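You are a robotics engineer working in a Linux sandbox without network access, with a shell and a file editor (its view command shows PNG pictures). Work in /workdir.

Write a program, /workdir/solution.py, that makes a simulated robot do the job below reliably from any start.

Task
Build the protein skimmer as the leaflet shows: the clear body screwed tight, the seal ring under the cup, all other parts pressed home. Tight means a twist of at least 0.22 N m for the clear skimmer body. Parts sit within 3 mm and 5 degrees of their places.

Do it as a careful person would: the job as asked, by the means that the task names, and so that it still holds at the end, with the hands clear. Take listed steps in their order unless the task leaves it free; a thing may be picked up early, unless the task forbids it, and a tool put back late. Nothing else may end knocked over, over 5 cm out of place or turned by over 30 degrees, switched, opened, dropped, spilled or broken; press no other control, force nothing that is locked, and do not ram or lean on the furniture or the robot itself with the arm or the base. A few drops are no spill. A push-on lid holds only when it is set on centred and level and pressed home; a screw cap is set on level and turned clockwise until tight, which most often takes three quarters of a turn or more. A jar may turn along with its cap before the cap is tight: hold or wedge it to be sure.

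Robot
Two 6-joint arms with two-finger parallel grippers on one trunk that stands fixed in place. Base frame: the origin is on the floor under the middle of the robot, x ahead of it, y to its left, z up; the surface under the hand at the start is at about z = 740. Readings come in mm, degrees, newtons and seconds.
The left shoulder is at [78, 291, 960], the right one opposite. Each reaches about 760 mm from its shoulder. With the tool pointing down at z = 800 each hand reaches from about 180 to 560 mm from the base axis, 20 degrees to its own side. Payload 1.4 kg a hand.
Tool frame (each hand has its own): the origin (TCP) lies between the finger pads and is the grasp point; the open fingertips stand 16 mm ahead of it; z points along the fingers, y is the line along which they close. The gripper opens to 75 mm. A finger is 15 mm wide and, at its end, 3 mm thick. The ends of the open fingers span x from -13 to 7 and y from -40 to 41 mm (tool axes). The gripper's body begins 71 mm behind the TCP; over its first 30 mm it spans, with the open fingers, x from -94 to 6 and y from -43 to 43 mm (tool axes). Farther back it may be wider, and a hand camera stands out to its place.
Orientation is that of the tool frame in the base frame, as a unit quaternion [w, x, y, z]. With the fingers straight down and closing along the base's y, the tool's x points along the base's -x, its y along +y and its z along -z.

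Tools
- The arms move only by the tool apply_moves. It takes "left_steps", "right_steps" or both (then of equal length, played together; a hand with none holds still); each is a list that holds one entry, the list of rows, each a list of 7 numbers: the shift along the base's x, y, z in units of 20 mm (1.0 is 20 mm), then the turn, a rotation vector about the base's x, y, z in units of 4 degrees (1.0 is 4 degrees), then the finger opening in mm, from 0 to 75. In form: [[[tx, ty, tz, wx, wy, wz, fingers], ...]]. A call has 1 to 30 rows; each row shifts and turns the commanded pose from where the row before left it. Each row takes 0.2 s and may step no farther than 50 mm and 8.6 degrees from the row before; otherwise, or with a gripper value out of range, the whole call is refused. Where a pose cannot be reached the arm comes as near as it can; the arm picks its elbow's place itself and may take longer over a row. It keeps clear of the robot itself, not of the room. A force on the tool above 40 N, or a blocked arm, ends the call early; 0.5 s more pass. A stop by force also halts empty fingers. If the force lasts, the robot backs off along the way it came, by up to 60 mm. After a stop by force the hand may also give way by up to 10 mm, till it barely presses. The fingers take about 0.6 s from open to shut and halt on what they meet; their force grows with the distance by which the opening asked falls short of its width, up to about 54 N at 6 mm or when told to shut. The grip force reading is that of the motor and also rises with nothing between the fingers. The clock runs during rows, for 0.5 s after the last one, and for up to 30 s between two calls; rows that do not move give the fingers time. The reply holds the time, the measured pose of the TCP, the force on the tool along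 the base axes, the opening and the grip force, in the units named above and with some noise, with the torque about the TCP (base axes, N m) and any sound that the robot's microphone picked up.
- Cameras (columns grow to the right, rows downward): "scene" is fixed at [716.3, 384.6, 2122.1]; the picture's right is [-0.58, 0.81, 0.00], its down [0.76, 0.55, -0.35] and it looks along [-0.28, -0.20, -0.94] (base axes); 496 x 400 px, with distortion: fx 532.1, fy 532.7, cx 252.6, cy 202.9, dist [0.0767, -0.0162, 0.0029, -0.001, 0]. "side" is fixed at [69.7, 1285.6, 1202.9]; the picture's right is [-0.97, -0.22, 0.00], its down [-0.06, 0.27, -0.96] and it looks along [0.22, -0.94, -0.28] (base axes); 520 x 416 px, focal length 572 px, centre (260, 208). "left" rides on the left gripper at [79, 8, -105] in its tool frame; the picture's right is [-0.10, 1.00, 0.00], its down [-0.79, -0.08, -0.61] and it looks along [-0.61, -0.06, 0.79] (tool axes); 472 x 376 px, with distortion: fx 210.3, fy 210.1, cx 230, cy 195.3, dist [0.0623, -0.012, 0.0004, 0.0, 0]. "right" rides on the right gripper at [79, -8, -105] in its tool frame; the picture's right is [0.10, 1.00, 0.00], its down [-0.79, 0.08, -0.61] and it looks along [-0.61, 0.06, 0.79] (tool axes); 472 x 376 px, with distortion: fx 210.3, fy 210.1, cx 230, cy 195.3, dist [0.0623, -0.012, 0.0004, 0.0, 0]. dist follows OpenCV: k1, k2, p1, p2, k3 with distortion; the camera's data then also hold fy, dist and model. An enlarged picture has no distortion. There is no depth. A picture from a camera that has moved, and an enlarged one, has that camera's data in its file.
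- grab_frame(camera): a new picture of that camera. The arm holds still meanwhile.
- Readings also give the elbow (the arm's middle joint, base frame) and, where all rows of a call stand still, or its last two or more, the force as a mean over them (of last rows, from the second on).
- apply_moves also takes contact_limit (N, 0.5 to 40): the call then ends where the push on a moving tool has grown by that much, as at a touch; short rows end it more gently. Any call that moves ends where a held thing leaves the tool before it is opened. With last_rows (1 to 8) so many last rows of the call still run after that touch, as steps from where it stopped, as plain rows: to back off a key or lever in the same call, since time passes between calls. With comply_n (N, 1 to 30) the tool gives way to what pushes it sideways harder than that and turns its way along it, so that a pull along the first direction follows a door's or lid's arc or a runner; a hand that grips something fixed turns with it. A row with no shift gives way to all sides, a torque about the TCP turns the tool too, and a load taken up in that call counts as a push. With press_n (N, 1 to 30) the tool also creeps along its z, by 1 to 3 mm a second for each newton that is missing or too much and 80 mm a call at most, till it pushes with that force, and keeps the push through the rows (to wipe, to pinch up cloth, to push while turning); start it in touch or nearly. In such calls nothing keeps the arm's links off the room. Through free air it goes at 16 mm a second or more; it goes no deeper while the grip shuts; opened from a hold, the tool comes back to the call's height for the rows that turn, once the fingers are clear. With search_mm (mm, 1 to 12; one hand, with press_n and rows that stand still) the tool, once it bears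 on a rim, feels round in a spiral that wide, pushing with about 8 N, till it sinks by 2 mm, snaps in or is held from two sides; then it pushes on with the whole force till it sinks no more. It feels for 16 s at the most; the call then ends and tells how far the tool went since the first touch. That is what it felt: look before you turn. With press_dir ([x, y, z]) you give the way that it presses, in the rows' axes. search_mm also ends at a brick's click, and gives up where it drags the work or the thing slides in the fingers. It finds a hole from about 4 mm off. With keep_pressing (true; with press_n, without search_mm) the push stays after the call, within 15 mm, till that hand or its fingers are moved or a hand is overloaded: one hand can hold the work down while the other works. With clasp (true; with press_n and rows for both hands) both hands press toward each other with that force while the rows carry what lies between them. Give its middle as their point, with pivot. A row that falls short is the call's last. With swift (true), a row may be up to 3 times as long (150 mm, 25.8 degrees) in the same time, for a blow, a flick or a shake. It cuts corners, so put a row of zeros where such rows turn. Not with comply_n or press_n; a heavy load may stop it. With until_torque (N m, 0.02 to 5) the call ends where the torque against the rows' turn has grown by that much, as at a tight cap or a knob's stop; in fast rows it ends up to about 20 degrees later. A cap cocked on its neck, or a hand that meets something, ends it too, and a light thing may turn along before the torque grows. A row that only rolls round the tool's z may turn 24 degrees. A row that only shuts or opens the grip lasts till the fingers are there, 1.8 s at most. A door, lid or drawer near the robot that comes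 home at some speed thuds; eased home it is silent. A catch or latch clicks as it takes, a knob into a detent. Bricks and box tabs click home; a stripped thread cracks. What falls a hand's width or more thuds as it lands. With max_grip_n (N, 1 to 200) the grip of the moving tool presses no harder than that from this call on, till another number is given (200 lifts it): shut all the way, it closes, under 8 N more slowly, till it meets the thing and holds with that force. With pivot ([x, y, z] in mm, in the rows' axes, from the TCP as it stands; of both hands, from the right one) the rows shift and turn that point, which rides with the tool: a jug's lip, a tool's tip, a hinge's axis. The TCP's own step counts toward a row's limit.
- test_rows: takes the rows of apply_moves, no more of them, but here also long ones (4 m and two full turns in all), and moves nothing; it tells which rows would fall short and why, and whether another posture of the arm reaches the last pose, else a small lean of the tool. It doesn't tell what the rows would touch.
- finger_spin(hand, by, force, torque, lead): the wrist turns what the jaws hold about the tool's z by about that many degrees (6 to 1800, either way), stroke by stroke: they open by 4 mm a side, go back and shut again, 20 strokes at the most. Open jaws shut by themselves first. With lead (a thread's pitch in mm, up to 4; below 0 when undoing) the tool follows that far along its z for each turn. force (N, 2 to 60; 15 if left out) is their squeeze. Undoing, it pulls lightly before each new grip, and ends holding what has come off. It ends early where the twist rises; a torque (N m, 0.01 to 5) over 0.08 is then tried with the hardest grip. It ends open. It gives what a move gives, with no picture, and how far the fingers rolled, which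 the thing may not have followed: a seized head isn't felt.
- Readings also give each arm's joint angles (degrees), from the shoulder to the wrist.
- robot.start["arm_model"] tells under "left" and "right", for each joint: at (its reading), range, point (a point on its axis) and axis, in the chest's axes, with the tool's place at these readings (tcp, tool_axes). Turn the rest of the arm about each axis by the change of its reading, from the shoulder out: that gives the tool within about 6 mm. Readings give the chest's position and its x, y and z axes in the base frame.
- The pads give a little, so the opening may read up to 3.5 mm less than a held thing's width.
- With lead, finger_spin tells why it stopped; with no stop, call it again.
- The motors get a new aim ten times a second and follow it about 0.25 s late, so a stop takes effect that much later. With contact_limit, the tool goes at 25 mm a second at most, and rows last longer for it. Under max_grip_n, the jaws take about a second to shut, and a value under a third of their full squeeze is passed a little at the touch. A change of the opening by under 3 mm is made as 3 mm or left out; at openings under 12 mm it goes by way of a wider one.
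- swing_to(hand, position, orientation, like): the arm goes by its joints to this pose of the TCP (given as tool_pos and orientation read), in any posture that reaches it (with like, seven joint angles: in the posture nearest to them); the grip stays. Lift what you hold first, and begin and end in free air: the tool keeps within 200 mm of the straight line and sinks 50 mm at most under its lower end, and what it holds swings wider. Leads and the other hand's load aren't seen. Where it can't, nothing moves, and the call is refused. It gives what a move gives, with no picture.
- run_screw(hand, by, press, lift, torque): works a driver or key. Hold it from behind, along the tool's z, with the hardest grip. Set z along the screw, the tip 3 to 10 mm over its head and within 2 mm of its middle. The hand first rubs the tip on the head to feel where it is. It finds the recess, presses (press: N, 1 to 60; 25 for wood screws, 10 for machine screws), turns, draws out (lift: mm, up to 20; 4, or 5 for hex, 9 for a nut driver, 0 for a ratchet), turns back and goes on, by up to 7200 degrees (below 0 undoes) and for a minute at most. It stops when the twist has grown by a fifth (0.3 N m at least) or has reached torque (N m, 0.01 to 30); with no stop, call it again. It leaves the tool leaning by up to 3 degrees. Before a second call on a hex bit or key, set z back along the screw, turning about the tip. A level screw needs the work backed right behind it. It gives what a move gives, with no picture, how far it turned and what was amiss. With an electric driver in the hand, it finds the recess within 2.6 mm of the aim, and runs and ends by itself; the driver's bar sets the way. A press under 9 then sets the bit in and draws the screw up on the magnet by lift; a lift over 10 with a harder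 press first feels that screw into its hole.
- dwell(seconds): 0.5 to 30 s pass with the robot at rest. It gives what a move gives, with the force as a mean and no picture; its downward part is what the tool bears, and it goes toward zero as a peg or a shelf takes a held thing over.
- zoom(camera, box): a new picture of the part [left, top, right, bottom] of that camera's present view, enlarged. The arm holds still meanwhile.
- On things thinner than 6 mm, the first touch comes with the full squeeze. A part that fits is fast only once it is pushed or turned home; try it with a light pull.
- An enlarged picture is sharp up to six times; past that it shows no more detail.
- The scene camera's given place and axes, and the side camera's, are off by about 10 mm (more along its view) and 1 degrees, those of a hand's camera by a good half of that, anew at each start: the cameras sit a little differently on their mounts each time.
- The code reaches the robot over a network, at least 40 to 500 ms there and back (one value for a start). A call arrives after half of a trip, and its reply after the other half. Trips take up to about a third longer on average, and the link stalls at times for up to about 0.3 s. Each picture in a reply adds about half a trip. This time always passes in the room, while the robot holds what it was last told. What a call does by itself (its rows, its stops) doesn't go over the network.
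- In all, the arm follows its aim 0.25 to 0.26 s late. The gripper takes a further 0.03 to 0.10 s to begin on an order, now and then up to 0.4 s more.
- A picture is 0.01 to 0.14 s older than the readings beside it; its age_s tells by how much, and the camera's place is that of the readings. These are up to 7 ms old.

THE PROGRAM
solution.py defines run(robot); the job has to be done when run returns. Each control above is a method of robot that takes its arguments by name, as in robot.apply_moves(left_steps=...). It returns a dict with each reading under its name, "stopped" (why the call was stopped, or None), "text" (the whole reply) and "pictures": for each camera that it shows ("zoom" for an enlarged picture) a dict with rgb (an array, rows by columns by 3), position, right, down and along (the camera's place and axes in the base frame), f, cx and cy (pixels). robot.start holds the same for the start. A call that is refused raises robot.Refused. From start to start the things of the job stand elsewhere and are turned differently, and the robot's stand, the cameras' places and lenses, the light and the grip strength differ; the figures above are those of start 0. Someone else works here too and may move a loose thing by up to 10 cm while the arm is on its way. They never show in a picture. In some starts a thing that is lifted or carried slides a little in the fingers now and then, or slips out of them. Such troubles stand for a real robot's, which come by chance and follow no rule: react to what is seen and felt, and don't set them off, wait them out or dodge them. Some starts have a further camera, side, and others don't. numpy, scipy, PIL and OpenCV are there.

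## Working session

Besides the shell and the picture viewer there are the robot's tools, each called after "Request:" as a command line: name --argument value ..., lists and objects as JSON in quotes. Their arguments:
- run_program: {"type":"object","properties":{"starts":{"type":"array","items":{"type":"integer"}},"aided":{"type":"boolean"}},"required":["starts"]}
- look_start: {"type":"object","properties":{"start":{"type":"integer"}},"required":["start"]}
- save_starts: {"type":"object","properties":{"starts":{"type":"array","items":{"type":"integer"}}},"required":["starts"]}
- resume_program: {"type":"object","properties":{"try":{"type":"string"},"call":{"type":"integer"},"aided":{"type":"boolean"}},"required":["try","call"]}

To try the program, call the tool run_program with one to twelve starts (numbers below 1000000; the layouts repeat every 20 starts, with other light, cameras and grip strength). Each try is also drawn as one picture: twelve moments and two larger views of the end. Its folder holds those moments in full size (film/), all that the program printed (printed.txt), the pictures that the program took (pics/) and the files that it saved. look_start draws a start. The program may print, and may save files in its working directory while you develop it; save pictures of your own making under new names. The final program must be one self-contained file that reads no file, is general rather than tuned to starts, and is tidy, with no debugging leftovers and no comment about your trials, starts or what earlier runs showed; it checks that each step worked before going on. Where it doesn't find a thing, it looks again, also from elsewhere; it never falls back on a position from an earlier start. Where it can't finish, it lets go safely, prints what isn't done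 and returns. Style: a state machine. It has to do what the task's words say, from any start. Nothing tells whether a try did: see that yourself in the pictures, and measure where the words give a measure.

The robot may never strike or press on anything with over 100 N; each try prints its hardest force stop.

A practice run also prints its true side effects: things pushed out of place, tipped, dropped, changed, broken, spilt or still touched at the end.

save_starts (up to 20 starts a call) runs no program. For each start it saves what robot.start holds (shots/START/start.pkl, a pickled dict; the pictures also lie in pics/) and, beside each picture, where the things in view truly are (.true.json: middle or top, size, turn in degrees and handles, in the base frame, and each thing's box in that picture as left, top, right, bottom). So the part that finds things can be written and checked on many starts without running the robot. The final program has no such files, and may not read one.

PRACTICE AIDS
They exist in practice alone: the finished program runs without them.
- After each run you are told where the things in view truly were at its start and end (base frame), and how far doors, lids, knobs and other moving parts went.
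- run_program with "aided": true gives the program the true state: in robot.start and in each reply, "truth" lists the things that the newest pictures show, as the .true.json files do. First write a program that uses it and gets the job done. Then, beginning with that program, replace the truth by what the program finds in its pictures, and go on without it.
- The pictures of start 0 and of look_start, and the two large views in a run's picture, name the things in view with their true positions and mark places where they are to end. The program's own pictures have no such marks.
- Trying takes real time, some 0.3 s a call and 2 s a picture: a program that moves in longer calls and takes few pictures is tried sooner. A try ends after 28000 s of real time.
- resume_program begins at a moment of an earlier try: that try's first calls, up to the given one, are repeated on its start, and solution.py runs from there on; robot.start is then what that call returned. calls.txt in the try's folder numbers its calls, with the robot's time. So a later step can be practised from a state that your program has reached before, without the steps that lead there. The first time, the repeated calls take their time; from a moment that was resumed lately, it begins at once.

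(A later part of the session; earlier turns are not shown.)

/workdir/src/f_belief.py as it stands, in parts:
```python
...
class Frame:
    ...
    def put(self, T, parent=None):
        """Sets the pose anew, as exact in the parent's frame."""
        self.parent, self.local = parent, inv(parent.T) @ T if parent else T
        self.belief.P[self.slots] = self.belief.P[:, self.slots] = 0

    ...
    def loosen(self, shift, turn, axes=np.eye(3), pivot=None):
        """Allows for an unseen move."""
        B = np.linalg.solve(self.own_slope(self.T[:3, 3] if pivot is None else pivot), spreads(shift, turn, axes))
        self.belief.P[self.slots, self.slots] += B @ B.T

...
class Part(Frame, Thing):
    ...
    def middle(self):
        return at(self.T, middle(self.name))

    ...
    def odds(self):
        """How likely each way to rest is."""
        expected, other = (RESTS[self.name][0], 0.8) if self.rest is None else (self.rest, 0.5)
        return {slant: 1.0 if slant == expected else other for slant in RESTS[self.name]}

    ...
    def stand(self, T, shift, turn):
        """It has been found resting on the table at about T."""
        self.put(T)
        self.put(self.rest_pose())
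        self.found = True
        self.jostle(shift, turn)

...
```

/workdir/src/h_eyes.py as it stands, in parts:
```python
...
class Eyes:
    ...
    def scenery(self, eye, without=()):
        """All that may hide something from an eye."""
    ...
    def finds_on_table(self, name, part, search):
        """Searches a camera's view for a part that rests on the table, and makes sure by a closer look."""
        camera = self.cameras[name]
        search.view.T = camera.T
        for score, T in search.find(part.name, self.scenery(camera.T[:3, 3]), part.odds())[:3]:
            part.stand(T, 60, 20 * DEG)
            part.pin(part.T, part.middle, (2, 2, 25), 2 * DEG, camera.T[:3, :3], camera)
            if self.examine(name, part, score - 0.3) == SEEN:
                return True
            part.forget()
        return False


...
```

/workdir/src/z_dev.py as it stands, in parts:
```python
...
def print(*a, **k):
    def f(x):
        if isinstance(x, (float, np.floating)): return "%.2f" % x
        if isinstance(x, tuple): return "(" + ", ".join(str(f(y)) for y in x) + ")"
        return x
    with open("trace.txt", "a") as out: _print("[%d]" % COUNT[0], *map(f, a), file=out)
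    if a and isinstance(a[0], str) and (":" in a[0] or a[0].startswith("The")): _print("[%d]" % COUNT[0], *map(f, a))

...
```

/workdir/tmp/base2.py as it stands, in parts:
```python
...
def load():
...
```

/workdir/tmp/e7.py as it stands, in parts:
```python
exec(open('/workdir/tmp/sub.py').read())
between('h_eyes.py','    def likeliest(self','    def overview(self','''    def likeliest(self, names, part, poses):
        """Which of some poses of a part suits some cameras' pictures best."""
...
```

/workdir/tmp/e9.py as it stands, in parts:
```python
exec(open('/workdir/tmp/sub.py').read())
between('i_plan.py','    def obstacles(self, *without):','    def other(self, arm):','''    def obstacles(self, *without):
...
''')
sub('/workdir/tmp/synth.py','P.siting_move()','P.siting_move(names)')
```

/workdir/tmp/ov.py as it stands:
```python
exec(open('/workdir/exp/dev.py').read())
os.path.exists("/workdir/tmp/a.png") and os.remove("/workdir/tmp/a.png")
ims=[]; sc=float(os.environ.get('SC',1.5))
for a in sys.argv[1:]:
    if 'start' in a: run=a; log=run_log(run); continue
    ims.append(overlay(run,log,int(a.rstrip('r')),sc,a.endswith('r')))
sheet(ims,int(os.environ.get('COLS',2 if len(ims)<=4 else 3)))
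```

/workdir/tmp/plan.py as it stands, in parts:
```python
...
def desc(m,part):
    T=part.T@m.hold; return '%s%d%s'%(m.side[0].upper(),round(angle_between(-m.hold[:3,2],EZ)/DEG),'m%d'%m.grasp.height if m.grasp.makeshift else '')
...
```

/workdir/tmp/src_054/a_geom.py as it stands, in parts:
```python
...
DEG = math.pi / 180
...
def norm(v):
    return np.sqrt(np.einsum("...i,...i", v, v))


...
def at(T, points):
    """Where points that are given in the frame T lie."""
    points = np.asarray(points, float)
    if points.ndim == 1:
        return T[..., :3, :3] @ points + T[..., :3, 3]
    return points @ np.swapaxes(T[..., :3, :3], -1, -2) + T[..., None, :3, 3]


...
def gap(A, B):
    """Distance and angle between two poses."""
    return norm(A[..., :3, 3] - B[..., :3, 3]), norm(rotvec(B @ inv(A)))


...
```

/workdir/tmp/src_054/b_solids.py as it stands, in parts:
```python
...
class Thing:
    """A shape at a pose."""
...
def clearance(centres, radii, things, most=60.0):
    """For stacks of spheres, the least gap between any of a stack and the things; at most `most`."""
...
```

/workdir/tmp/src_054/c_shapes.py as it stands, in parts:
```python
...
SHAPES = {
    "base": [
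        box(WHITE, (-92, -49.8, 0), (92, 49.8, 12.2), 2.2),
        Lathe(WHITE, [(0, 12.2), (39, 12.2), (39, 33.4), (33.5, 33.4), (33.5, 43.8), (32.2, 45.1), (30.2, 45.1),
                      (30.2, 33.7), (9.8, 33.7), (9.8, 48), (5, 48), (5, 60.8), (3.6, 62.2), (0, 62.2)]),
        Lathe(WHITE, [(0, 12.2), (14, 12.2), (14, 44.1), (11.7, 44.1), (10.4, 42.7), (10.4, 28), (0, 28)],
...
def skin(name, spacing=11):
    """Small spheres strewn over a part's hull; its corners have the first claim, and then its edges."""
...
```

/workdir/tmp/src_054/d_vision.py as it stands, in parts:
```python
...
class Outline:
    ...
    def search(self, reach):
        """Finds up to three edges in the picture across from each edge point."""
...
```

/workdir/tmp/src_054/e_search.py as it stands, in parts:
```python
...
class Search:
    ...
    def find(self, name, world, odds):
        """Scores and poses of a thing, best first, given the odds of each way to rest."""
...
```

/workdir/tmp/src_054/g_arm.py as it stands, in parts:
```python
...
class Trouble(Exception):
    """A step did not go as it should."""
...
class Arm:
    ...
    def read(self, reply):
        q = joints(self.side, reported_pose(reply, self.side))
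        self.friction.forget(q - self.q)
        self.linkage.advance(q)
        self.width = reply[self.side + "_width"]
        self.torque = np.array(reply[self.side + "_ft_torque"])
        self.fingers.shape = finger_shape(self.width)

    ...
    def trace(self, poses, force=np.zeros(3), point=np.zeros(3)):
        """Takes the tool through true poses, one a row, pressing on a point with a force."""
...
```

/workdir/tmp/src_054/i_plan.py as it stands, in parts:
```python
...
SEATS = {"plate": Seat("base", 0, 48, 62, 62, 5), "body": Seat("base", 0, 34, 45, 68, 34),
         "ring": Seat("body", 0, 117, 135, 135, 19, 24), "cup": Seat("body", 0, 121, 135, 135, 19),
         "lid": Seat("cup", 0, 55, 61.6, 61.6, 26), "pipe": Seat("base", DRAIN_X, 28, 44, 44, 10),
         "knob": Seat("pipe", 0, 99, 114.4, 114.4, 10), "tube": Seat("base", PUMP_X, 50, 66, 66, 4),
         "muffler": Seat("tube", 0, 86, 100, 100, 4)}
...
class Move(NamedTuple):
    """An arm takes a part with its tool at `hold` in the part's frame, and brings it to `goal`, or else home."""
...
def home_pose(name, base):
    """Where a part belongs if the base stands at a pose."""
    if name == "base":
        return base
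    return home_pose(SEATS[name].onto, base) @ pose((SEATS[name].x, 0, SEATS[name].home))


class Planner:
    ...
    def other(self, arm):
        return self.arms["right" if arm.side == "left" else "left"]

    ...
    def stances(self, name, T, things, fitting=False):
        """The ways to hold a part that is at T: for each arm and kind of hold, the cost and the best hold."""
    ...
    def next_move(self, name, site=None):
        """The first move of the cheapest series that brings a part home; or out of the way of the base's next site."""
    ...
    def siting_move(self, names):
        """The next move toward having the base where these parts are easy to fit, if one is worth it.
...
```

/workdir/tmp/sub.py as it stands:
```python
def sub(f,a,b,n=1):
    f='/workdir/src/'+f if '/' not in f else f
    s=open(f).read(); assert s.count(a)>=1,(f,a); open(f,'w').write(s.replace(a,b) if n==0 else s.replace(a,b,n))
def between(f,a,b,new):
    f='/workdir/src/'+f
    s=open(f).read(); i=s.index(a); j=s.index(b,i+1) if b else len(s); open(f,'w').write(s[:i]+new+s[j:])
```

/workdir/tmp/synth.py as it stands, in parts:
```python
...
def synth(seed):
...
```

View /workdir/runs/058_start152/film.png

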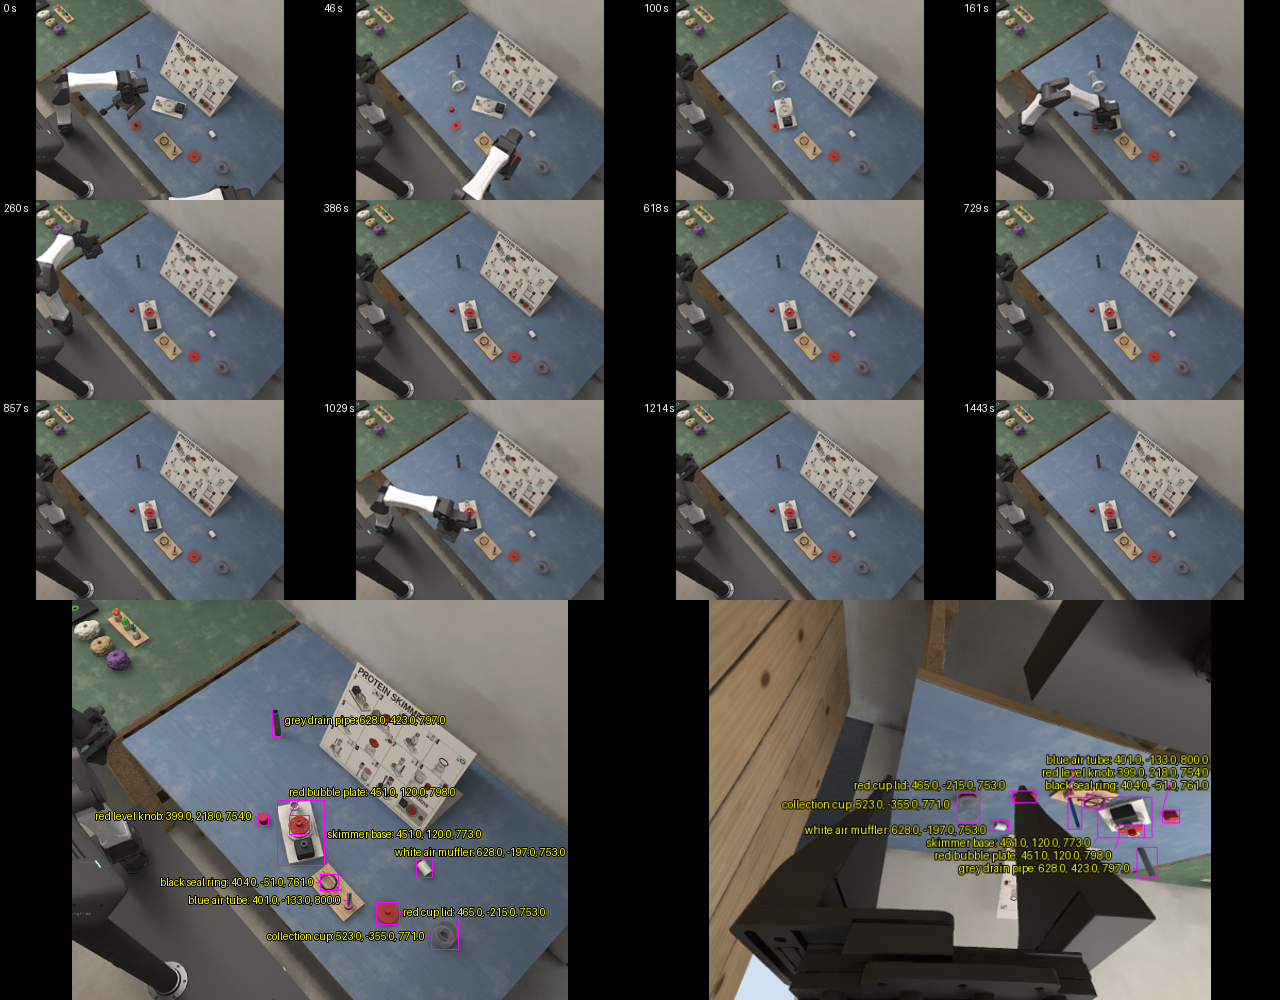

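```bash
cd /workdir && sed -n 62,414p src/i_plan.py
```

```text
class Move(NamedTuple):
    """An arm takes a part with its tool at `hold` in the part's frame, and brings it to `goal`, or else home."""
    name: str
    side: str
    grasp: Grasp
    hold: np.ndarray
    goal: Optional[np.ndarray]
    stopgap: bool = False  # the goal is only a place to be rid of the part


def backed(T, distance):
    return T @ pose((0, 0, -distance))


def upright(T):
    """The same pose of a round thing, with its y level."""
    return T if T[2, 2] > 0.99 else pose(T[:3, 3]) @ spin(2, azimuth(T[:3, 2])) @ spin(1, angle_between(T[:3, 2], EZ))


def home_pose(name, base):
    """Where a part belongs if the base stands at a pose."""
    if name == "base":
        return base
    return home_pose(SEATS[name].onto, base) @ pose((SEATS[name].x, 0, SEATS[name].home))


class Planner:
    """Chooses grasps, places and ways that the arms can manage without touching anything."""

    def __init__(self, parts, arms):
        self.parts, self.arms = parts, arms
        self.near_edge = 300.0
        self.mishaps = []  # tool poses at which something has gone wrong

    def obstacles(self, *without):
        """All that stands about, but for some parts, and but for what rides on those or on a hand."""
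        def stays(part):
            return part is None or isinstance(part, Part) and part.name not in without and stays(part.parent)

        return [TRUNK] + [part for part in self.parts.values() if part.known and stays(part)]

    def other(self, arm):
        return self.arms["right" if arm.side == "left" else "left"]

    @staticmethod
    def gaps(arm, q, things, opening=None, laden=True, most=60.0):
        """The room that an arm has at each of some joint readings, to the things and to the table."""
        centres, radii = arm.balls(q, opening, laden)
        radii = radii + 4 * (radii > 12.6)
        turret = (norm(centres - SHOULDER[arm.side]) - radii)[..., :-Arm.LINK_BALLS].min(-1) - 85
        return np.minimum(clearance(centres, radii, things, most), turret), (centres[..., 2] - radii).min(-1) - TABLE

    def effort(self, arm, tools, things, grasp, rise, fitting=False):
        """How awkward each tool pose is to come to, along the fingers and from above; infinite if it can't be."""
        costs = np.full(len(tools), np.inf)
        q = arm.linkage.solve(np.stack([tools, backed(tools, BACK_OFF / 2), backed(tools, BACK_OFF),
                                        shifted(tools, EZ * rise)], 1))
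        room = joint_room(q).min(1) / DEG
        fine = np.flatnonzero(room > 2.5)
        if len(fine):
            around, under = (g.min(1) for g in self.gaps(arm, q[fine], things, grasp.opening, False, 16))
            around = np.minimum(around, self.gaps(arm, q[fine, 0], things, grasp.width, False, 16)[0] + 1)
            cost = (np.maximum(10 - room[fine], 0) / 5) ** 2 + (np.maximum(16 - around, 0) / 7) ** 2 \
                + ((q[fine, 0, 4:] / (100 * DEG)) ** 2).sum(1) * 0.5 + 5 * np.maximum(0.3 - under, 0)
            if fitting:
                cost += self.press_cost(arm, tools[fine])
            costs[fine] = np.where((around > 2.5) & (under > -3), cost, np.inf)
        return costs

    def press_cost(self, arm, tools):
        """A firm push takes a command far beyond the tool, and that too has to keep clear of the trunk."""
        q = arm.linkage.solve(tools)
        room = self.gaps(arm, q + arm.yield_to(q, -FIRM_PUSH * EZ, tools[:, None, :3, 3]), [TRUNK], 30, False, 10)[0]
        return (np.maximum(10 - room, 0) / 8) ** 2

    def misgivings(self, tools):
        """What speaks against tool poses besides the effort: jaws that are not level, and mishaps nearby."""
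        return 20 * tools[:, 2, 1] ** 2 + sum(3.0 * (gap(tools, T)[0] < 50) * (gap(tools, T)[1] < 25 * DEG)
                                              for T in self.mishaps)

    def stances(self, name, T, things, fitting=False):
        """The ways to hold a part that is at T: for each arm and kind of hold, the cost and the best hold."""
        found, rise, leans, turns = {}, LIFT, range(-170, 181, 10), range(0, 360, 15)
        if name == "ring" and not fitting and T[2, 3] > TABLE + 10:  # the fingers close between the holder's rails
            turns, things = (90, 270), [thing for thing in things if thing is not self.parts["holder"]]
        if fitting:
            seat = SEATS[name]
            T, rise = shifted(T, seat.drop * EZ), seat.clear - seat.home + HOVER
            leans = [0] if name == "body" else range(-50, 51, 10)
        for rank, grasp in enumerate(GRASPS[name]):
            if fitting and grasp.makeshift:
                continue
            kinds = np.array(list(itertools.product(leans, (1, -1) if grasp.out else (1,), turns)))
            tools = (upright(T) if name in ROUND else T) @ grasp.hold(kinds[:, 2] * DEG, kinds[:, 0] * DEG, kinds[:, 1])
            sound = (tools[:, 2, 2] < (0.2 if name == "body" else -0.4)) & (np.abs(tools[:, 2, 1]) < 0.72)
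            hand = hand_balls(round(grasp.width + 5))
            sound[sound] = clearance(at(tools[sound], hand[:, :3]), hand[:, 3], [Thing(SHAPES[name], T)], 2) > 1.2
            kinds, tools = kinds[sound], tools[sound]
            steep = np.arccos(-tools[:, 2, 2].clip(-1, 1)) / ((22 if fitting else 45) * DEG)
            extra = steep ** 2 + self.misgivings(tools) + 0.2 * rank + 1.5 * grasp.makeshift
            for arm in self.arms.values():
                costs = self.effort(arm, tools, things, grasp, rise, fitting) + extra
                for k in np.argsort(costs)[:np.isfinite(costs).sum()]:
                    kind = (arm.side, grasp, *kinds[k, :2 if name in ROUND else 3])
                    found.setdefault(kind, (costs[k], inv(T) @ tools[k]))
        return found

    def stages(self, name, things):
        """Poses in which a part can rest at roomy spots: some in easy reach of each arm, some in reach of both."""
        grid = np.stack(np.meshgrid(np.arange(max(self.near_edge + 55, 260), 560, 25), np.arange(-475.0, 480, 25)), -1)
        grid = grid.reshape(-1, 2)
        column = np.stack([np.c_[grid, np.full(len(grid), TABLE + z)] for z in (8, 50, 100)], 1)
        room = np.minimum(clearance(column, 0.0, things, 120), grid[:, 0] - self.near_edge + 30)
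        left, right = (norm(grid - shoulder[:2]) for shoulder in SHOULDER.values())
        spots = []
        for far in (np.abs(left - 320), np.abs(right - 320), np.maximum(left, right) - 380) * 2:
            merit = room - 0.35 * far - sum(200 * (norm(grid - spot) < 70) for spot in spots)
            spots.append(grid[np.where(room > 45, merit, merit - 500).argmax()])
        poses = [resting(name, slant, yaw * DEG, spot) for spot in spots
                 for slant in RESTS[name] if slant < 120
                 for yaw in (range(0, 360, 30) if slant or name not in ROUND else (0,))]
        return [T for T in poses if clearance(at(T, skin(name)[:, :3]), 2.0, things) > (9 if T[2, 2] > 0.9 else 18)]

    def next_move(self, name, site=None):
        """The first move of the cheapest series that brings a part home; or out of the way of the base's next site."""
        part, things = self.parts[name], self.obstacles(name)
        starts = self.stances(name, part.T, things)
        if site is not None:
            things.append(Thing(SHAPES["base"], site))
        home = self.stances(name, home_pose(name, self.parts["base"].T if site is None else site), things, fitting=True)

        def link(here, there):
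            shared = [key for key in here if key in there]
            return min(((3 + here[key][0] + there[key][0], key) for key in shared), default=(np.inf, None))

        best, key = link(starts, home if site is None else {})
        goal = None
        if best > 7:
            stages = self.stages(name, things)
            ways = [self.stances(name, T, things) for T in stages]
            rolls = [3.0 * (T[2, 2] < 0.9) for T in stages]
            remaining = [roll + link(way, home)[0] for way, roll in zip(ways, rolls)]
            for _ in range(2):
                onward = sorted(range(len(ways)), key=remaining.__getitem__)[:30]
                remaining = [min([remaining[i]] + [rolls[i] + link(way, ways[k])[0] + remaining[k] for k in onward])
                             for i, way in enumerate(ways)]
            for T, way, rest in zip(stages, ways, remaining):
                cost, first = link(starts, way)
                if cost + rest < best:
                    best, key, goal = cost + rest, first, T
        if key is None:
            raise Trouble(f"there is no way to bring the {name} home")
        return Move(name, *key[:2], starts[key][1], goal)

    def lay_by(self, arm, move):
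        """A move that sets the held part down as it is held; best where it was meant to go, if that is still free."""
        name, things = arm.held.name, self.obstacles()
        stages = self.stages(name, things)
        if move.goal is not None and clearance(at(move.goal, skin(name)[:, :3]), 2.0, things) > 10:
            stages.append(move.goal)
        costs = [self.placing(arm, move.grasp, T)[0] + 3.0 * (T[2, 2] < 0.9) - 5.0 * (T is move.goal) for T in stages]
        if min(costs, default=np.inf) == np.inf:
            raise Trouble(f"there is no place to set the {name} down")
        goal = stages[np.argmin(costs)]
        return move if goal is move.goal else move._replace(goal=goal, stopgap=True)

    def site_cost(self, site, names):
        """How awkward it is to take these parts, and to fit them, with the base at a site."""
        cost, built = 0.0, [Thing(SHAPES["base"], site)]
        for k, name in enumerate(names):
            things = self.obstacles(*(n for n in ["base", *SEATS] if n not in names[k + 1:])) + built
            homes = self.stances(name, home_pose(name, site), things, fitting=True)
            starts = self.stances(name, self.parts[name].T, things)
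            direct = min((starts[key][0] + homes[key][0] for key in starts if key in homes), default=np.inf)
            staged = 5 + sum(min((c for c, _ in ways.values()), default=HOPELESS) for ways in (starts, homes))
            cost += min(direct, staged)
            built.append(Thing(SHAPES[name], home_pose(name, site)))
        return cost

    def best_site(self, names, aside=()):
        """The least cost of fitting these parts, were some out of the way, and the base's move for that, if any."""
        base, things = self.parts["base"], self.obstacles("base", *aside)
        names = [name for name in names if name not in aside and self.parts[name].known]
        sites = np.array([standing(x, y, yaw=yaw * DEG) for x in range(270, 480, 15) for y in range(-200, 201, 20)
                          for yaw in range(0, 360, 15)])
        shell = at(sites, skin("base", 20)[:, :3])
        inside = shell[..., 0].min(1) > self.near_edge + 15
        sites, shell = sites[inside], shell[inside]
        room = clearance(shell, 0.0, things)
        reach = np.array([norm(sites[:, :2, 3] - shoulder[:2]) for shoulder in SHOULDER.values()])
        rough = (np.maximum(reach - 390, 0) ** 2).sum(0) / 2500 + (np.maximum(reach.min(0) - 390, 0) / 20) ** 2 \
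            + ((60 - room) / 25) ** 2 + 1.5 * (1 - sites[:, 1, 0])
        starts = self.stances("base", base.T, things + [part for part in self.parts.values() if part.parent is base])
        best, move, tried = self.site_cost(base.T, names) - 3, None, []
        for site in sites[np.argsort(np.where(room > 14, rough, np.inf))[:min(300, (room > 14).sum())]]:
            if any(gap(site, other)[0] < 45 and gap(site, other)[1] < 40 * DEG for other in tried):
                continue
            tried.append(site)
            ends = self.stances("base", site, things)
            cost, key = min(((starts[key][0] + ends[key][0], key) for key in starts if key in ends), default=(0, None))
            cost += self.site_cost(site, names) if key else np.inf
            if cost < best:
                best, move = cost, Move("base", *key[:2], starts[key][1], site)
            if len(tried) >= (6 if best < HOPELESS + 10 else 20):
                break
        return best, move

    def workable(self, names):
        """Whether the arms can reach the seats of these parts with the base where it is."""
        return all(self.stances(name, home_pose(name, self.parts["base"].T), [TRUNK], fitting=True) for name in names)

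    def siting_move(self, names):
        """The next move toward having the base where these parts are easy to fit, if one is worth it.
        On a crowded table that may be to take a small part out of the way."""
        cost, move = self.best_site(names)
        if cost > HOPELESS + 10:
            aside = [name for name in HANDY if name in names and self.parts[name].known]
            lesser, wish = self.best_site(names, aside)
            if wish and lesser < cost - 30:
                shell = at(wish.goal, skin("base", 20)[:, :3])
                for name in aside:
                    if clearance(shell, 0.0, [self.parts[name]]) < 20:
                        return self.next_move(name, wish.goal)
        return move

    def placing(self, arm, grasp, goal, rise=LIFT, fitting=False):
        """The cost and the best tool pose to bring the held part to a goal; a round part may be spun for it."""
        part = arm.held
        turns = np.arange(0, 360, 5) * DEG if part.name in ROUND else np.zeros(1)
        tools = shifted(goal, arm.overhang * EZ) @ spin(2, turns) @ inv(part.local)
        costs = self.effort(arm, tools, self.obstacles(), grasp, rise, fitting) + self.misgivings(tools)
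        return costs.min(), tools[costs.argmin()]

    def sweep(self, arm, tool, seat, step):
        """Tool poses, a step apart, as far as the arm can turn about a seat's axis; half a turn at most."""
        tools = seat @ spin(2, np.arange(0, math.pi / abs(step)) * step) @ inv(seat) @ tool
        q, lifted = arm.linkage.solve(np.array([tools, backed(tools, LEAST_BACK_OFF)]))
        around = self.gaps(arm, q, self.obstacles("body", "plate"), GRASPS["body"][0].opening, False)[0]
        room = np.min([joint_room(q) / DEG - 5, joint_room(lifted) / DEG - 2, around - 10], 0)
        jumps = np.abs(np.diff(q, axis=0)).max(1) > 4 * abs(step)
        return tools[:1 + np.r_[jumps | (room[1:] < 0) & (room[1:] <= room[:-1]), True].argmax()]

    def to_neck(self, part, grasp, tools, extra):
        """The cheapest move to one of some tool poses at the body's neck."""
        costs = np.array([self.effort(arm, tools, self.obstacles("body", "ring"), grasp, LIFT) + extra
                          for arm in self.arms.values()])
        if costs.min() == np.inf:
            raise Trouble("no hand can reach the body's neck")
        side, k = np.unravel_index(costs.argmin(), costs.shape)
        return Move(part.name, list(self.arms)[side], grasp, inv(part.T) @ tools[k], None)

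    def astride(self, jaws):
        """A move that brings the fingers round the body's collar, closing as nearly along a direction as may be."""
        turns, leans = np.array(list(itertools.product(range(0, 360, 15), range(-20, 21, 10)))).T * DEG
        tools = self.parts["body"].T @ COLLAR.hold(turns, leans)
        extra = (leans / (15 * DEG)) ** 2 - 8 * (tools[:, :3, 1] @ jaws) ** 2
        return self.to_neck(self.parts["body"], COLLAR, tools, extra)

    def by_crest(self):
        """A move that takes the ring off the neck's rim, with the jaws level."""
        ring = self.parts["ring"]
        T = upright(ring.T)
        level = turned(T, turn_onto(ring.axis, EZ), at(T, vec(-CREST.out, 0, CREST.height)))
        signs, leans = np.array(list(itertools.product((1, -1), range(-10, 11, 5)))).T
        return self.to_neck(ring, CREST, level @ CREST.hold(signs * 90 * DEG, leans * DEG, signs), (leans / 3) ** 2)

    def way_out(self, arm):
        """A tool pose close by that gets an arm clear, if there is one: back along the fingers, or up with a load."""
        tools = [shifted(arm.T, LIFT * EZ), backed(arm.T, BACK_OFF)][::1 if arm.held else -1]
        tools = np.array(tools + [blend(arm.T, T, 0.5) for T in tools])
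        q = arm.linkage.solve(tools)
        things = self.obstacles() + [self.other(arm).bulk()]
        least = min(20, *self.gaps(arm, arm.q, things))
        fine = (joint_room(q) > DEG) & (np.minimum(*self.gaps(arm, q, things)) > least)
        return tools[fine.argmax()] if fine.any() else None

    def lookout(self, arm, point, marks, worker_q):
        """Joint readings from which an arm's camera sees marks around a point, across the working camera's view."""
        worker = self.other(arm)
        busy = [worker.bulk(q) for q in worker_q]
        bearing, rise, distance, skew = np.array(list(itertools.product(
            np.arange(0, 360, 15) * DEG, vec(14, 26, 40) * DEG, (220, 290, 380), vec(-25, 0, 25) * DEG))).T
        eyes = point + distance[:, None] * (heading(bearing) * np.cos(rise)[:, None] + EZ * np.sin(rise)[:, None])
        mount = vec(79, 0, -105)
        q = arm.linkage.solve(tool_pose(eyes, bearing + math.pi + skew, 72 * DEG - rise) @ pose(-mount))
        fine = np.flatnonzero(joint_room(q) > 4 * DEG)
        around, under = self.gaps(arm, q[fine], self.obstacles() + busy, 75)
        fine = fine[np.minimum(around, under) > 35]
        own = at(worker.linkage.chain(worker_q[0])[0], mount) - point
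        costs = 2 * np.cos(bearing - azimuth(own)) ** 2 + distance / 200 + rise + np.abs(skew)
        fingers = Thing(worker.fingers.shape, worker.linkage.chain(worker_q[0])[0])
        centres, radii = worker.balls(worker_q[0], laden=False)
        hiding = self.obstacles() + [fingers, Thing([Balls(centres[radii > 12.6], radii[radii > 12.6])], np.eye(4))]
        fine = fine[np.argsort(costs[fine])[:60]]
        for k in fine:
            costs[k] += 8 * np.mean(cast(hiding, eyes[k], unit(marks - eyes[k]))[0] < norm(marks - eyes[k]) - 2)
        return q[fine[np.argsort(costs[fine])[:3]]]

    def route(self, arm, goal):
        """Joint readings by way of which an arm comes to a goal with room to spare."""
        things = self.obstacles() + [self.other(arm).bulk()]
        ends = np.array([arm.q, goal])
        nodes = list(ends)
        at_ends = np.minimum(*self.gaps(arm, ends, things))
        for q, room in zip(ends, at_ends):
            T = arm.linkage.chain(q)[0]
            inward = unit((SHOULDER[arm.side] - T[:3, 3]) * LEVEL)
            nodes += [arm.linkage.solve(shifted(T, EZ * up + inward * back))
                      for up, back in ((50, 0), (110, 0), (40, 90), (120, 80), (200, 50), (220, 150))]
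            if room < 30:
                aside = shifted(T, 35 * heading(np.arange(0, 360, 45) * DEG) + 10 * EZ)
                postures = arm.linkage.solve(aside)
                k = np.argmax(self.gaps(arm, postures, things)[0] - 100 * (joint_room(postures) < 2 * DEG))
                nodes += [arm.linkage.solve(shifted(aside[k], EZ * up)) for up in (0, 60, 140)]
        for yaw in np.linspace(*ends[:, 0], 4):
            nodes += [arm.linkage.solve(tool_pose(SHOULDER[arm.side] + heading(yaw) * out + EZ * up, yaw, lean * DEG))
                      for out, up, lean in ((200, 40, 0), (260, 140, 25), (380, 190, 55))]
        nodes = np.array(nodes)
        nodes[2:] = nodes[2:].clip(JOINT_LOW + 5 * DEG, JOINT_HIGH - 5 * DEG)
        apart = norm((nodes[:, None] - nodes) * vec(420, 420, 360, 240, 190, 90))

        def price(a, b):
            q = np.linspace(nodes[a], nodes[b], 2 + int(apart[a, b] / 18))
            room = np.minimum(*self.gaps(arm, q, things))
            from_ends = norm((q[:, None] - ends) * vec(420, 420, 360, 240, 190, 90))
            wanted = np.minimum((at_ends - 3 + 0.1 * from_ends).min(1), 24)
            if (room < np.minimum(wanted, 10)).any():
                return np.inf
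            toll = 1 + (np.maximum(45 - room, 0) / 15) ** 2
            if arm.held:  # a load is best kept low and over the table
                x, _, z = at(arm.linkage.chain(q)[0], arm.held.local[:3, 3]).T
                toll += (np.maximum(self.near_edge + 60 - x, 0) / 30) ** 2 + ((z - TABLE) / 150) ** 2
            return 40 + 80 * np.maximum(wanted - room, 0).max() + apart[a, b] * toll.mean()

        queue, done = [(0.0, 0.0, [0], True)], set()
        while queue:
            _, spent, path, priced = heapq.heappop(queue)
            node = path[-1]
            if node in done:
                continue
            if not priced:
                spent += price(path[-2], node)
                if np.isfinite(spent):
                    heapq.heappush(queue, (spent + apart[node, 1], spent, path, True))
            elif node == 1:
                return nodes[path[1:]]
            else:
                done.add(node)
                for onward in set(range(len(nodes))) - done:
                    guess = spent + 40 + apart[node, onward] + apart[onward, 1]
                    heapq.heappush(queue, (guess, spent, path + [onward], False))
        raise Trouble(f"there is no free way for the {arm.side} arm")
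```

```bash
cd /workdir && export OMP_NUM_THREADS=1; python3 - <<'E'
import glob,re,pickle,os,numpy as np
np.set_printoptions(precision=0,suppress=True,legacy="1.25")
N={'base':'skimmer base','body':'clear skimmer body','cup':'collection cup'}
for f in sorted(glob.glob('runs/0[345]*/trace.txt')):
    tr=open(f).read()
    ev=re.findall(r'\[(\d+)\] (\w+): the (base|body|cup) has slipped',tr)
    if not ev: continue
    log=pickle.load(open(f[:-9]+'log.pkl','rb')); C={c[0]:c for c in log['calls']}
    for c,st,n in ev:
        c=int(c); kw=C[c][2]; side='left' if 'left_steps' in kw else 'right'
        p=np.array(C[c][3][side+'_tool_pos']); ts=[]
        for k in range(c,c+16):
            for t in (C[k][3].get('truth') or []) if k in C else []:
                if t['name']==N[n]: ts.append((np.array(t['centre']),t['tilt']))
        if ts: print(f[5:-10],st,n,'test' if '[%d] drop test'%(c-1) in tr else 'real',p,'first',ts[0][0],'end',*ts[-1],'dist %.0f'%np.linalg.norm((ts[-1][0]-p)[:2]))
E
SC=1 COLS=3 python3 tmp/ov.py 058_start154 136 217 218 651 670 681
```

```text
030_start7 grasp cup real [ 349. -512.  836.] first [ 344. -500.  775.] end [ 350. -501.  771.] 0 dist 11
030_start9 line_up body real [ 317. -218. 1039.] first [ 226. -284.  773.] end [ 225. -281.  773.] 100 dist 112
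031_start9 set_down body real [ 433. -112.  846.] first [425. -94. 773.] end [423. -79. 773.] 100 dist 35
033_start13 grasp base real [522.  43. 862.] first [509.  45. 773.] end [509.  45. 773.] 0 dist 14
033_start19 set_down body real [569.  64. 825.] first [513.  77. 773.] end [498.  57. 773.] 100 dist 71
036_start23 set_down body real [595. 333. 873.] first [656. 341. 773.] end [656. 341. 773.] 100 dist 62
036_start27 set_down body real [441. 359. 972.] first [378. 457. 813.] end [380. 452. 808.] 0 dist 112
036_start28 set_down body real [298. 491. 916.] first [347. 457. 819.] end [422. 409. 773.] 100 dist 149
036_start30 set_down base real [341. -69. 820.] first [357. -29. 773.] end [357. -29. 773.] 0 dist 43
037_start32 grasp body real [309.  72. 916.] first [295.  43. 818.] end [308.  76. 808.] 0 dist 4
037_start35 grasp base real [402. -87. 838.] first [402. -92. 773.] end [402. -92. 773.] 0 dist 5
038_start36 grasp base real [294. 101. 829.] first [287. 109. 773.] end [287. 109. 773.] 0 dist 11
038_start50 line_up body real [332. 108. 965.] first [217.  26. 772.] end [214.  25. 771.] 100 dist 144
038_start50 line_up body real [ 437. -138.  972.] first [470. -30. 773.] end [464. -25. 771.] 100 dist 116
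039_start55 set_down body real [ 380. -281.  917.] first [ 397. -259.  815.] end [ 387. -275.  808.] 0 dist 10
039_start55 grasp body real [ 384. -274.  917.] first [ 385. -273.  821.] end [ 385. -273.  808.] 0 dist 1
039_start55 line_up body real [ 388. -234.  977.] first [ 508. -190.  778.] end [586. -54. 773.] 100 dist 267
039_start59 set_down base real [453.  10. 886.] first [483.  76. 773.] end [483.  76. 773.] 0 dist 72
039_start59 set_down base real [386. -50. 848.] first [426.  10. 773.] end [426.  10. 773.] 0 dist 72
039_start59 grasp body real [ 414. -422.  918.] first [ 416. -421.  808.] end [ 416. -421.  808.] 0 dist 2
052_start80 grasp body real [393. 334. 818.] first [456. 361. 773.] end [458. 377. 773.] 100 dist 78
058_start145 line_up cup test [ 416. -434.  887.] first [ 308. -431.  770.] end [ 308. -431.  770.] 90 dist 109
058_start145 set_down cup test [ 318. -454.  818.] first [ 382. -488.  771.] end [ 382. -488.  771.] 0 dist 73
058_start146 set_down body test [370. 389. 900.] first [496. 342. 773.] end [496. 342. 773.] 100 dist 135
058_start146 line_up cup test [ 480. -199.  906.] first [ 390. -254.  770.] end [ 390. -254.  770.] 90 dist 106
058_start147 set_down body test [476. 307. 816.] first [424. 264. 773.] end [424. 264. 773.] 100 dist 67
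058_start147 line_up cup test [ 385. -353.  907.] first [ 369. -406.  771.] end [ 369. -406.  771.] 0 dist 55
058_start148 set_down body test [313. 234. 960.] first [375. 275. 808.] end [375. 275. 808.] 0 dist 74
058_start148 line_up cup test [ 490. -198.  949.] first [ 513. -221.  771.] end [ 513. -221.  771.] 0 dist 32
058_start150 line_up cup test [369. -62. 982.] first [ 723. -362.  770.] end [ 905. -459.  770.] 90 dist 667
058_start151 set_down body test [348. 249. 871.] first [398. 270. 773.] end [398. 270. 773.] 100 dist 54
058_start151 line_up cup test [ 363. -124.  886.] first [ 282. -179.  770.] end [ 282. -179.  770.] 90 dist 98
058_start152 set_down base test [496. 172. 844.] first [443. 150. 774.] end [443. 150. 774.] 1 dist 57
058_start152 set_down body real [ 351. -352.  951.] first [ 173. -470.  722.] end [-533. -611.   33.] 100 dist 921
058_start153 set_down body test [497. -69. 849.] first [587. -43. 773.] end [593. -51. 773.] 100 dist 98
058_start154 set_down body test [ 378. -265.  929.] first [ 485. -325.  785.] end [ 485. -325.  785.] 103 dist 123
058_start154 line_up cup test [ 372.  -91. 1050.] first [ 525. -539.  770.] end [ 489. -620.  770.] 90 dist 542Traceback (most recent call last):
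  File "/workdir/tmp/ov.py", line 6, in <module>
    ims.append(overlay(run,log,int(a.rstrip('r')),sc,a.endswith('r')))
               ~~~~~~~^^^^^^^^^^^^^^^^^^^^^^^^^^^^^^^^^^^^^^^^^^^^^^^
  File "<string>", line 96, in overlay
  File "<string>", line 91, in load_view
  File "<string>", line 81, in load_picture
IndexError: list index out of range
```

View /workdir/tmp/a.png

```text
The path /workdir/tmp/a.png does not exist. Please provide a valid path.
```

```bash
cd /workdir && export OMP_NUM_THREADS=1; cat tmp/synth.py; sed -n 1,12p exp/dev.py | cut -c1-200; sed -n 76,92p exp/dev.py; grep -n "def clearance" -A16 src/b_solids.py; grep -n "def skin" -A14 src/c_shapes.py
```

```text
src=open('/workdir/tmp/plan.py').read(); exec(src[:src.index("if __name__")])
L=[pickle.load(open(f'tmp/lay{s}.pkl','rb')) for s in range(20)]; ERR=pickle.load(open('tmp/errs.pkl','rb'))
def synth(seed):
    rng=np.random.default_rng(seed); parts,arms,P=setup(seed%20); edge=P.near_edge
    for k,a in arms.items():
        a.linkage.errors[:16]=ERR[rng.integers(len(ERR))][k][:16]; a.linkage.advance(a.q)
    if seed>=1000: return parts,arms,P,rng
    placed=[parts['leaflet']]
    for n in ('base','holder','body','cup','lid','plate','pipe','knob','muffler'):
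        while True:
            f,e=L[rng.integers(20)]; spot=at(f[n],middle(n))[:2]+(edge-e,0)+rng.uniform(-25,25,2)
            T=resting(n,RESTS[n][0],(rng.uniform(-122,-55) if n=='holder' else rng.uniform(0,360))*DEG,spot); sk=at(T,skin(n)[:,:3])
            if sk[:,0].min()>edge+25 and clearance(sk,0.,placed)>28: break
        parts[n].stand(T,1,DEG); placed.append(parts[n])
    for n,p in IN_HOLDER.items(): parts[n].put(parts['holder'].T@pose(p))
    return parts,arms,P,rng
if __name__=='__main__':
  for s in map(int,sys.argv[1:]):
    parts,arms,P,rng=synth(s); names=list(SEATS)
    out=['edge %d'%P.near_edge]; bs=P.best_site
    def logged(*a):
        r=bs(*a); out.append('c%.0f'%r[0]); return r
    P.best_site=logged
    for k in range(6):
        m=P.siting_move(names)
        if not m: break
        out.append(m.name+':'+desc(m,parts[m.name])+'->(%d,%d,%d)'%(*m.goal[:2,3],azimuth(m.goal[:3,0])/DEG))
        parts[m.name].put(shifted(m.goal,rng.normal(0,2.5,3)*LEVEL)@spin(2,rng.normal(0,1.5)*DEG))
        if m.name=='base': break
    for n in names:
        o=n+':'
        for k in range(6):
            try: m=P.next_move(n)
            except Trouble as e: o+='FAIL'; break
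            o+=desc(m,parts[n])+('>' if m.goal is not None else '')
            if m.goal is None: break
            parts[n].put(m.goal)
        else: o+='FAILloop'
        parts[n].put(home_pose(n,parts['base'].T)); out.append(o)
    print(s,*out,flush=True)
# offline helpers
import glob, os, json, pickle, time, sys
def tool_axes(f,l): return tool_pose((0,0,0),f,l)[:3,:3]
for _f in sorted(glob.glob('/workdir/src/[a-y]_*.py')): exec(compile(open(_f).read(),_f,'exec'))
exec(open('/workdir/exp/common.py').read())
def draw(view,things,world=None,scale=2,crop=None):
    world=things if world is None else world
    im=cv2.resize(np.clip(view.rgb*(150/view.table.max()),0,255).astype(np.uint8),None,fx=scale,fy=scale,interpolation=cv2.INTER_CUBIC)
    for t in things:
        o=Outline(view,t,world,spacing=4)
        for p,tr in zip(o.pixels(),o.trust):
            cv2.circle(im,(int(((p[0]+.5)*scale-.5)*16),int(((p[1]+.5)*scale-.5)*16)),14,(0,255,0) if tr==1 else (255,255,0),-1,cv2.LINE_AA,4)
        for t in p['truth'] or []: tr[t['name']]=t
    return tr
def run_log(run): return pickle.load(open(f'/workdir/runs/{run}/log.pkl','rb'))
def load_picture(run,log,call):
    n,name,kw,rep=[c for c in log['calls'] if c[0]==call][0]
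    key,p=list(rep['pictures'].items())[0]; p=dict(p)
    fs=sorted(glob.glob(f'/workdir/runs/{run}/pics/*.png'),key=lambda f:int(os.path.basename(f).split('_')[0]))
    f=fs[-sum(1 for c in log['calls'] if c[0]>=call and c[3]['pictures'])]
    p['rgb']=cv2.imread(f)[:,:,::-1].copy(); return kw['camera'],p
def start_table(run,cam,_c={}):
    if (run,cam) not in _c:
        s=run.split('start')[1]; f=sorted(glob.glob(f'/workdir/runs/*_start{s}/pics/000_{cam}.png'))[0]
        _c[run,cam]=table_colour(cv2.imread(f)[:,:,::-1].copy())
    return _c[run,cam]
def load_view(run,log,call):
    cam,p=load_picture(run,log,call); v=View(p,start_table(run,cam))
    S=[s for s in log['sights'] if s['call']==call]
191:def clearance(centres, radii, things, most=60.0):
192-    """For stacks of spheres, the least gap between any of a stack and the things; at most `most`."""
193-    flat, radii = centres.reshape(-1, 3), np.broadcast_to(radii, centres.shape[:-1]).ravel()
194-    gaps, squares = np.full(len(flat), float(most)), norm(flat) ** 2
195-    for thing in things:
196-        for solid in thing.shape:
197-            T = thing.T @ solid.place
198-            centre = at(T, solid.middle)
199-            near = np.flatnonzero(squares - flat @ (2 * centre) + centre @ centre < (radii + solid.bound + most) ** 2)
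200-            if len(near):
201-                gaps[near] = np.minimum(gaps[near], solid.distance(at(inv(T), flat[near])) - radii[near])
202-    return gaps.reshape(centres.shape[:-1]).min(-1)
99:def skin(name, spacing=11):
100-    """Small spheres strewn over a part's hull; its corners have the first claim, and then its edges."""
101-    points = Thing(SHAPES[name], None).corners()
102-    shares = sorted(((a, b, 10 - a - b) for a in range(11) for b in range(11 - a)), key=np.count_nonzero)
103-    strewn = np.einsum("sk,tkx->stx", shares, points[ConvexHull(points).simplices]).reshape(-1, 3) / 10
104-    strewn = strewn[np.unique(np.round(strewn / spacing), axis=0, return_index=True)[1]]
105-    return np.c_[strewn, np.full(len(strewn), 2.0)]
106-
107-
108-TRUNK = Thing([box(BLACK, (-80, -445, 800), (165, 445, 866), fitted=False),
109-               box(BLACK, (-80, -50, 866), (30, 50, 1300), fitted=False)], np.eye(4))
```

```bash
cd /workdir && export OMP_NUM_THREADS=1; cat > tmp/carry.py <<'E'
s=open('/workdir/tmp/synth.py').read(); exec(s[:s.index("if __name__=='__main__'")])
tot=[]
for s in map(int,sys.argv[1:]):
    parts,arms,P,rng=synth(s); names=list(SEATS); out=[]; D=0; N=0
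    for k in range(6):
        m=P.siting_move(names)
        if not m: break
        parts[m.name].put(m.goal)
        if m.name=='base': break
    for n in names:
        o=n+':'; d=0
        for k in range(6):
            try: m=P.next_move(n)
            except Trouble as e: o+='FAIL'; break
            g=m.goal if m.goal is not None else home_pose(n,parts['base'].T); d+=gap(parts[n].T,g)[0]; N+=1
            o+=desc(m,parts[n])+('>(%d,%d)'%tuple(g[:2,3]) if m.goal is not None else '')
            if m.goal is None: break
            parts[n].put(m.goal)
        else: o+='FAILloop'
        parts[n].put(home_pose(n,parts['base'].T))
        if n in('body','cup'): D+=d
        if n=='body' or 'FAIL' in o: out.append(o+' %d'%d)
    print(s,*out,flush=True); tot.append((D,N))
print('mean',np.mean(tot,0))
E
python3 tmp/carry.py $(seq 1000 1019) > tmp/c0.txt 2>&1 &
sleep 8; cp -r src tmp/src_058; python3 - <<'E'
exec(open('tmp/sub.py').read())
between('i_plan.py','''        starts = self.stances(name, part.T, things)
        if site is not None:''','''    def lay_by''','''        start = Stop(part.T, self.stances(name, part.T, things))
        if site is not None:
            things.append(Thing(SHAPES["base"], site))
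        T = home_pose(name, self.parts["base"].T if site is None else site)
        home = Stop(T, self.stances(name, T, things, fitting=True))
        best, key = start.link(home) if site is None else (np.inf, None)
        goal = None
        if best > 8:
            stages = [Stop(T, self.stances(name, T, things)) for T in self.stages(name, things)]
            rolls = [3.0 * (stage.T[2, 2] < 0.9) for stage in stages]
            rest = [roll + stage.link(home)[0] for stage, roll in zip(stages, rolls)]
            for _ in range(2):
                onward = np.argsort(rest)[:30]
                rest = [min(cost, *(roll + stage.link(stages[k])[0] + rest[k] for k in onward))
                        for stage, roll, cost in zip(stages, rolls, rest)]
            for stage, later in zip(stages, rest):
                cost, first = start.link(stage)
                if cost + later < best:
                    best, key, goal = cost + later, first, stage.T
        if key is None:
            raise Trouble(f"there is no way to bring the {name} home")
        return Move(name, *key[:2], start.stances[key][1], goal)

''')
sub('i_plan.py','''def backed(T, distance):''','''class Stop(NamedTuple):
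    """A pose of a part on its way home, and the ways to hold it there."""
    T: np.ndarray
    stances: dict

    def link(self, other):
        """The cost of bringing the part to another stop in one move, and the kind of hold for it."""
        toll = 3 + gap(self.T, other.T)[0] / 200
        return min(((toll + cost + other.stances[key][0], key) for key, (cost, _) in self.stances.items()
                    if key in other.stances), default=(np.inf, None))


def backed(T, distance):''')
sub('i_plan.py','''at roomy spots: some in easy reach of each arm, some in reach of both."""''','''at roomy spots: in easy reach of each arm, in reach of both, and nearby."""''')
sub('i_plan.py','''        spots = []
        for far in (np.abs(left - 320), np.abs(right - 320), np.maximum(left, right) - 380) * 2:''','''        away = (norm(grid - self.parts[name].middle[:2]) + np.abs(np.minimum(left, right) - 320)) / 2
        spots = []
        for far in (np.abs(left - 320), np.abs(right - 320), np.maximum(left, right) - 380) * 2 + (away,):''')
E
python3 tmp/carry.py $(seq 1000 1019) > tmp/c1.txt 2>&1; wait; paste -d'|' tmp/c0.txt tmp/c1.txt | column -t -s'|'
```

```text
bash: column: command not found
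```

```bash
cd /workdir && paste -d'|' tmp/c0.txt tmp/c1.txt | awk -F'|' '{printf "%-75s %s\n",$1,$2}'; grep -n "def desc" -A6 tmp/plan.py
```

```text
1000 body:L70>(385,300)L0 414                                               1000 body:L70>(460,275)L0 361
1001 body:R70>(303,-275)R0 807                                              1001 body:L70>(403,200)L0 304
1002 body:L120>(343,417)L60>(410,225)L0 798                                 1002 body:L120>(376,167)L80>(410,225)L0 428
1003 body:L60>(458,300)L0 443                                               1003 body:L60>(458,300)L0 443
1004 body:R60>(371,-250)R0 643                                              1004 body:R60>(371,-250)R0 643
1005 body:L70>(360,425)L0 522                                               1005 body:L70>(360,425)L0 522
1006 body:L80>(417,225)L0 368                                               1006 body:L80>(417,225)L0 368
1007 body:L120>(461,166)R50>(336,-375)R0 828                                1007 body:L120>(461,166)R50>(336,-375)R0 828
1008 body:L50>(285,200)R30>(410,-475)R0 1549                                1008 body:L50>(435,100)R30>(410,-475)R0 1401
1009 body:L110>(376,182)R50>(260,-475)R0 1231                               1009 body:L90>(485,250)L0 378
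1010 body:L70>(485,-300)R0 1056                                             1010 body:L60>(360,250)L0 513
1011 body:L70>(378,275)L0 338                                               1011 body:L70>(378,275)L0 338
1012 body:L100>(335,507)L60>(369,450)L0 708                                 1012 body:L100>(402,392)L60>(369,375)L0 485
1013 body:R50>(370,-425)R0 1058                                             1013 body:R50>(470,-75)R0 500
1014 body:L60>(321,-300)R0 984                                              1014 body:L50>(271,100)R0 628
1015 body:R70>(381,-275)R0 633                                              1015 body:R70>(381,-275)R0 633
1016 body:L50>(335,475)L0 924                                               1016 body:R50>(485,75)L0 301
1017 body:L100m102>(542,16)L50>(285,200)L0 925                              1017 body:L100m102>(368,267)L60>(360,200)L0 386
1018 body:L60>(405,400)L0 482                                               1018 body:L60>(355,50)L0 323
1019 body:L130m78>(530,116)R60>(355,-425)R0 1328                            1019 body:L130m78>(538,417)L60>(505,150)L0 611
mean [1245.2   10.9]                                                        mean [962.97  10.8 ]
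21:def desc(m,part):
22-    T=part.T@m.hold; return '%s%d%s'%(m.side[0].upper(),round(angle_between(-m.hold[:3,2],EZ)/DEG),'m%d'%m.grasp.height if m.grasp.makeshift else '')
23-if __name__=='__main__':
24-  for s in map(int,sys.argv[1:]):
25-    parts,arms,P=setup(s); t0=time.time(); names=list(SEATS)
26-    m=P.base_move(names); out=['edge %d cost %.0f'%(P.near_edge,P.cost)]
27-    if m: out.append(desc(m,parts['base'])+'->(%d,%d,%d)'%(*m.goal[:2,3],azimuth(m.goal[:3,0])/DEG)); parts['base'].put(m.goal)
```

```bash
cd /workdir && python3 - <<'E'
exec(open('tmp/sub.py').read())
sub('h_eyes.py','''        for score, T in search.find(part.name, self.scenery(camera.T[:3, 3]), part.odds())[:3]:
            part.stand(T, 60, 20 * DEG)
''','''        others = self.scenery(camera.T[:3, 3])
        for score, T in search.find(part.name, others, part.odds())[:3]:
            part.stand(T, 60, 20 * DEG)
            if part.rest is None and clearance(at(part.T, skin(part.name)[:, :3]), 0.0, others) < 0:
                part.loosen((0, 0, 8), (5 * DEG, 5 * DEG, 0), pivot=part.middle)  # it has fallen on to something
''')
E
./dev.sh 'RESUME=("058_start154",107,"recover")
STOP_AT = lambda job, state, part: state == "line_up"'
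```

```text
(no output)
```

Request:
resume_program --try "058_start154" --call 107 --aided true

```text
start 154: the program ran to its end; ended at 543 s after 441 calls; force stops 0; side effects: sk body is still touched; picture: runs/059_start154/film.png
truly, at the start (base frame, mm): skimmer base middle [379.0, -73.0, 773.0], turned 118.0 degrees; black seal ring middle [490.0, -277.0, 761.0], turned -95.0 degrees; red bubble plate middle [442.0, 105.0, 750.0], turned 33.0 degrees; clear skimmer body middle [590.0, 346.0, 773.0], turned -113.0 degrees; collection cup middle [357.0, -410.0, 771.0], turned 176.0 degrees; red cup lid middle [589.0, -237.0, 753.0], turned -87.0 degrees; grey drain pipe middle [405.0, 335.0, 797.0], turned -87.0 degrees; red level knob middle [543.0, -30.0, 754.0], turned -100.0 degrees; blue air tube middle [482.0, -359.0, 800.0], turned -95.0 degrees; white air muffler middle [440.0, -473.0, 753.0], turned -160.0 degrees; skimmer parts holder middle [487.0, -307.0, 754.0], turned -95.0 degrees
truly, at the end (base frame, mm): skimmer base middle [379.0, -73.0, 773.0], turned 118.0 degrees; black seal ring middle [506.0, -261.0, 757.0], turned -95.0 degrees; red bubble plate middle [379.0, -73.0, 798.0], turned 17.0 degrees; clear skimmer body middle [359.0, -294.0, 845.0], turned 3.0 degrees; collection cup middle [357.0, -413.0, 771.0], turned 176.0 degrees; red cup lid middle [589.0, -237.0, 753.0], turned -87.0 degrees; grey drain pipe middle [405.0, 335.0, 797.0], turned -87.0 degrees; red level knob middle [543.0, -30.0, 754.0], turned -100.0 degrees; blue air tube middle [481.0, -360.0, 800.0], turned -90.0 degrees; white air muffler middle [440.0, -473.0, 753.0], turned -160.0 degrees; skimmer parts holder middle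 [486.0, -308.0, 754.0], turned -97.0 degrees
[219] reach: the body is not where it was
[327] reach: the body is not where it was
[388] grasp: the fingers have missed the body
wall 512 cpu 106 calls 548
```

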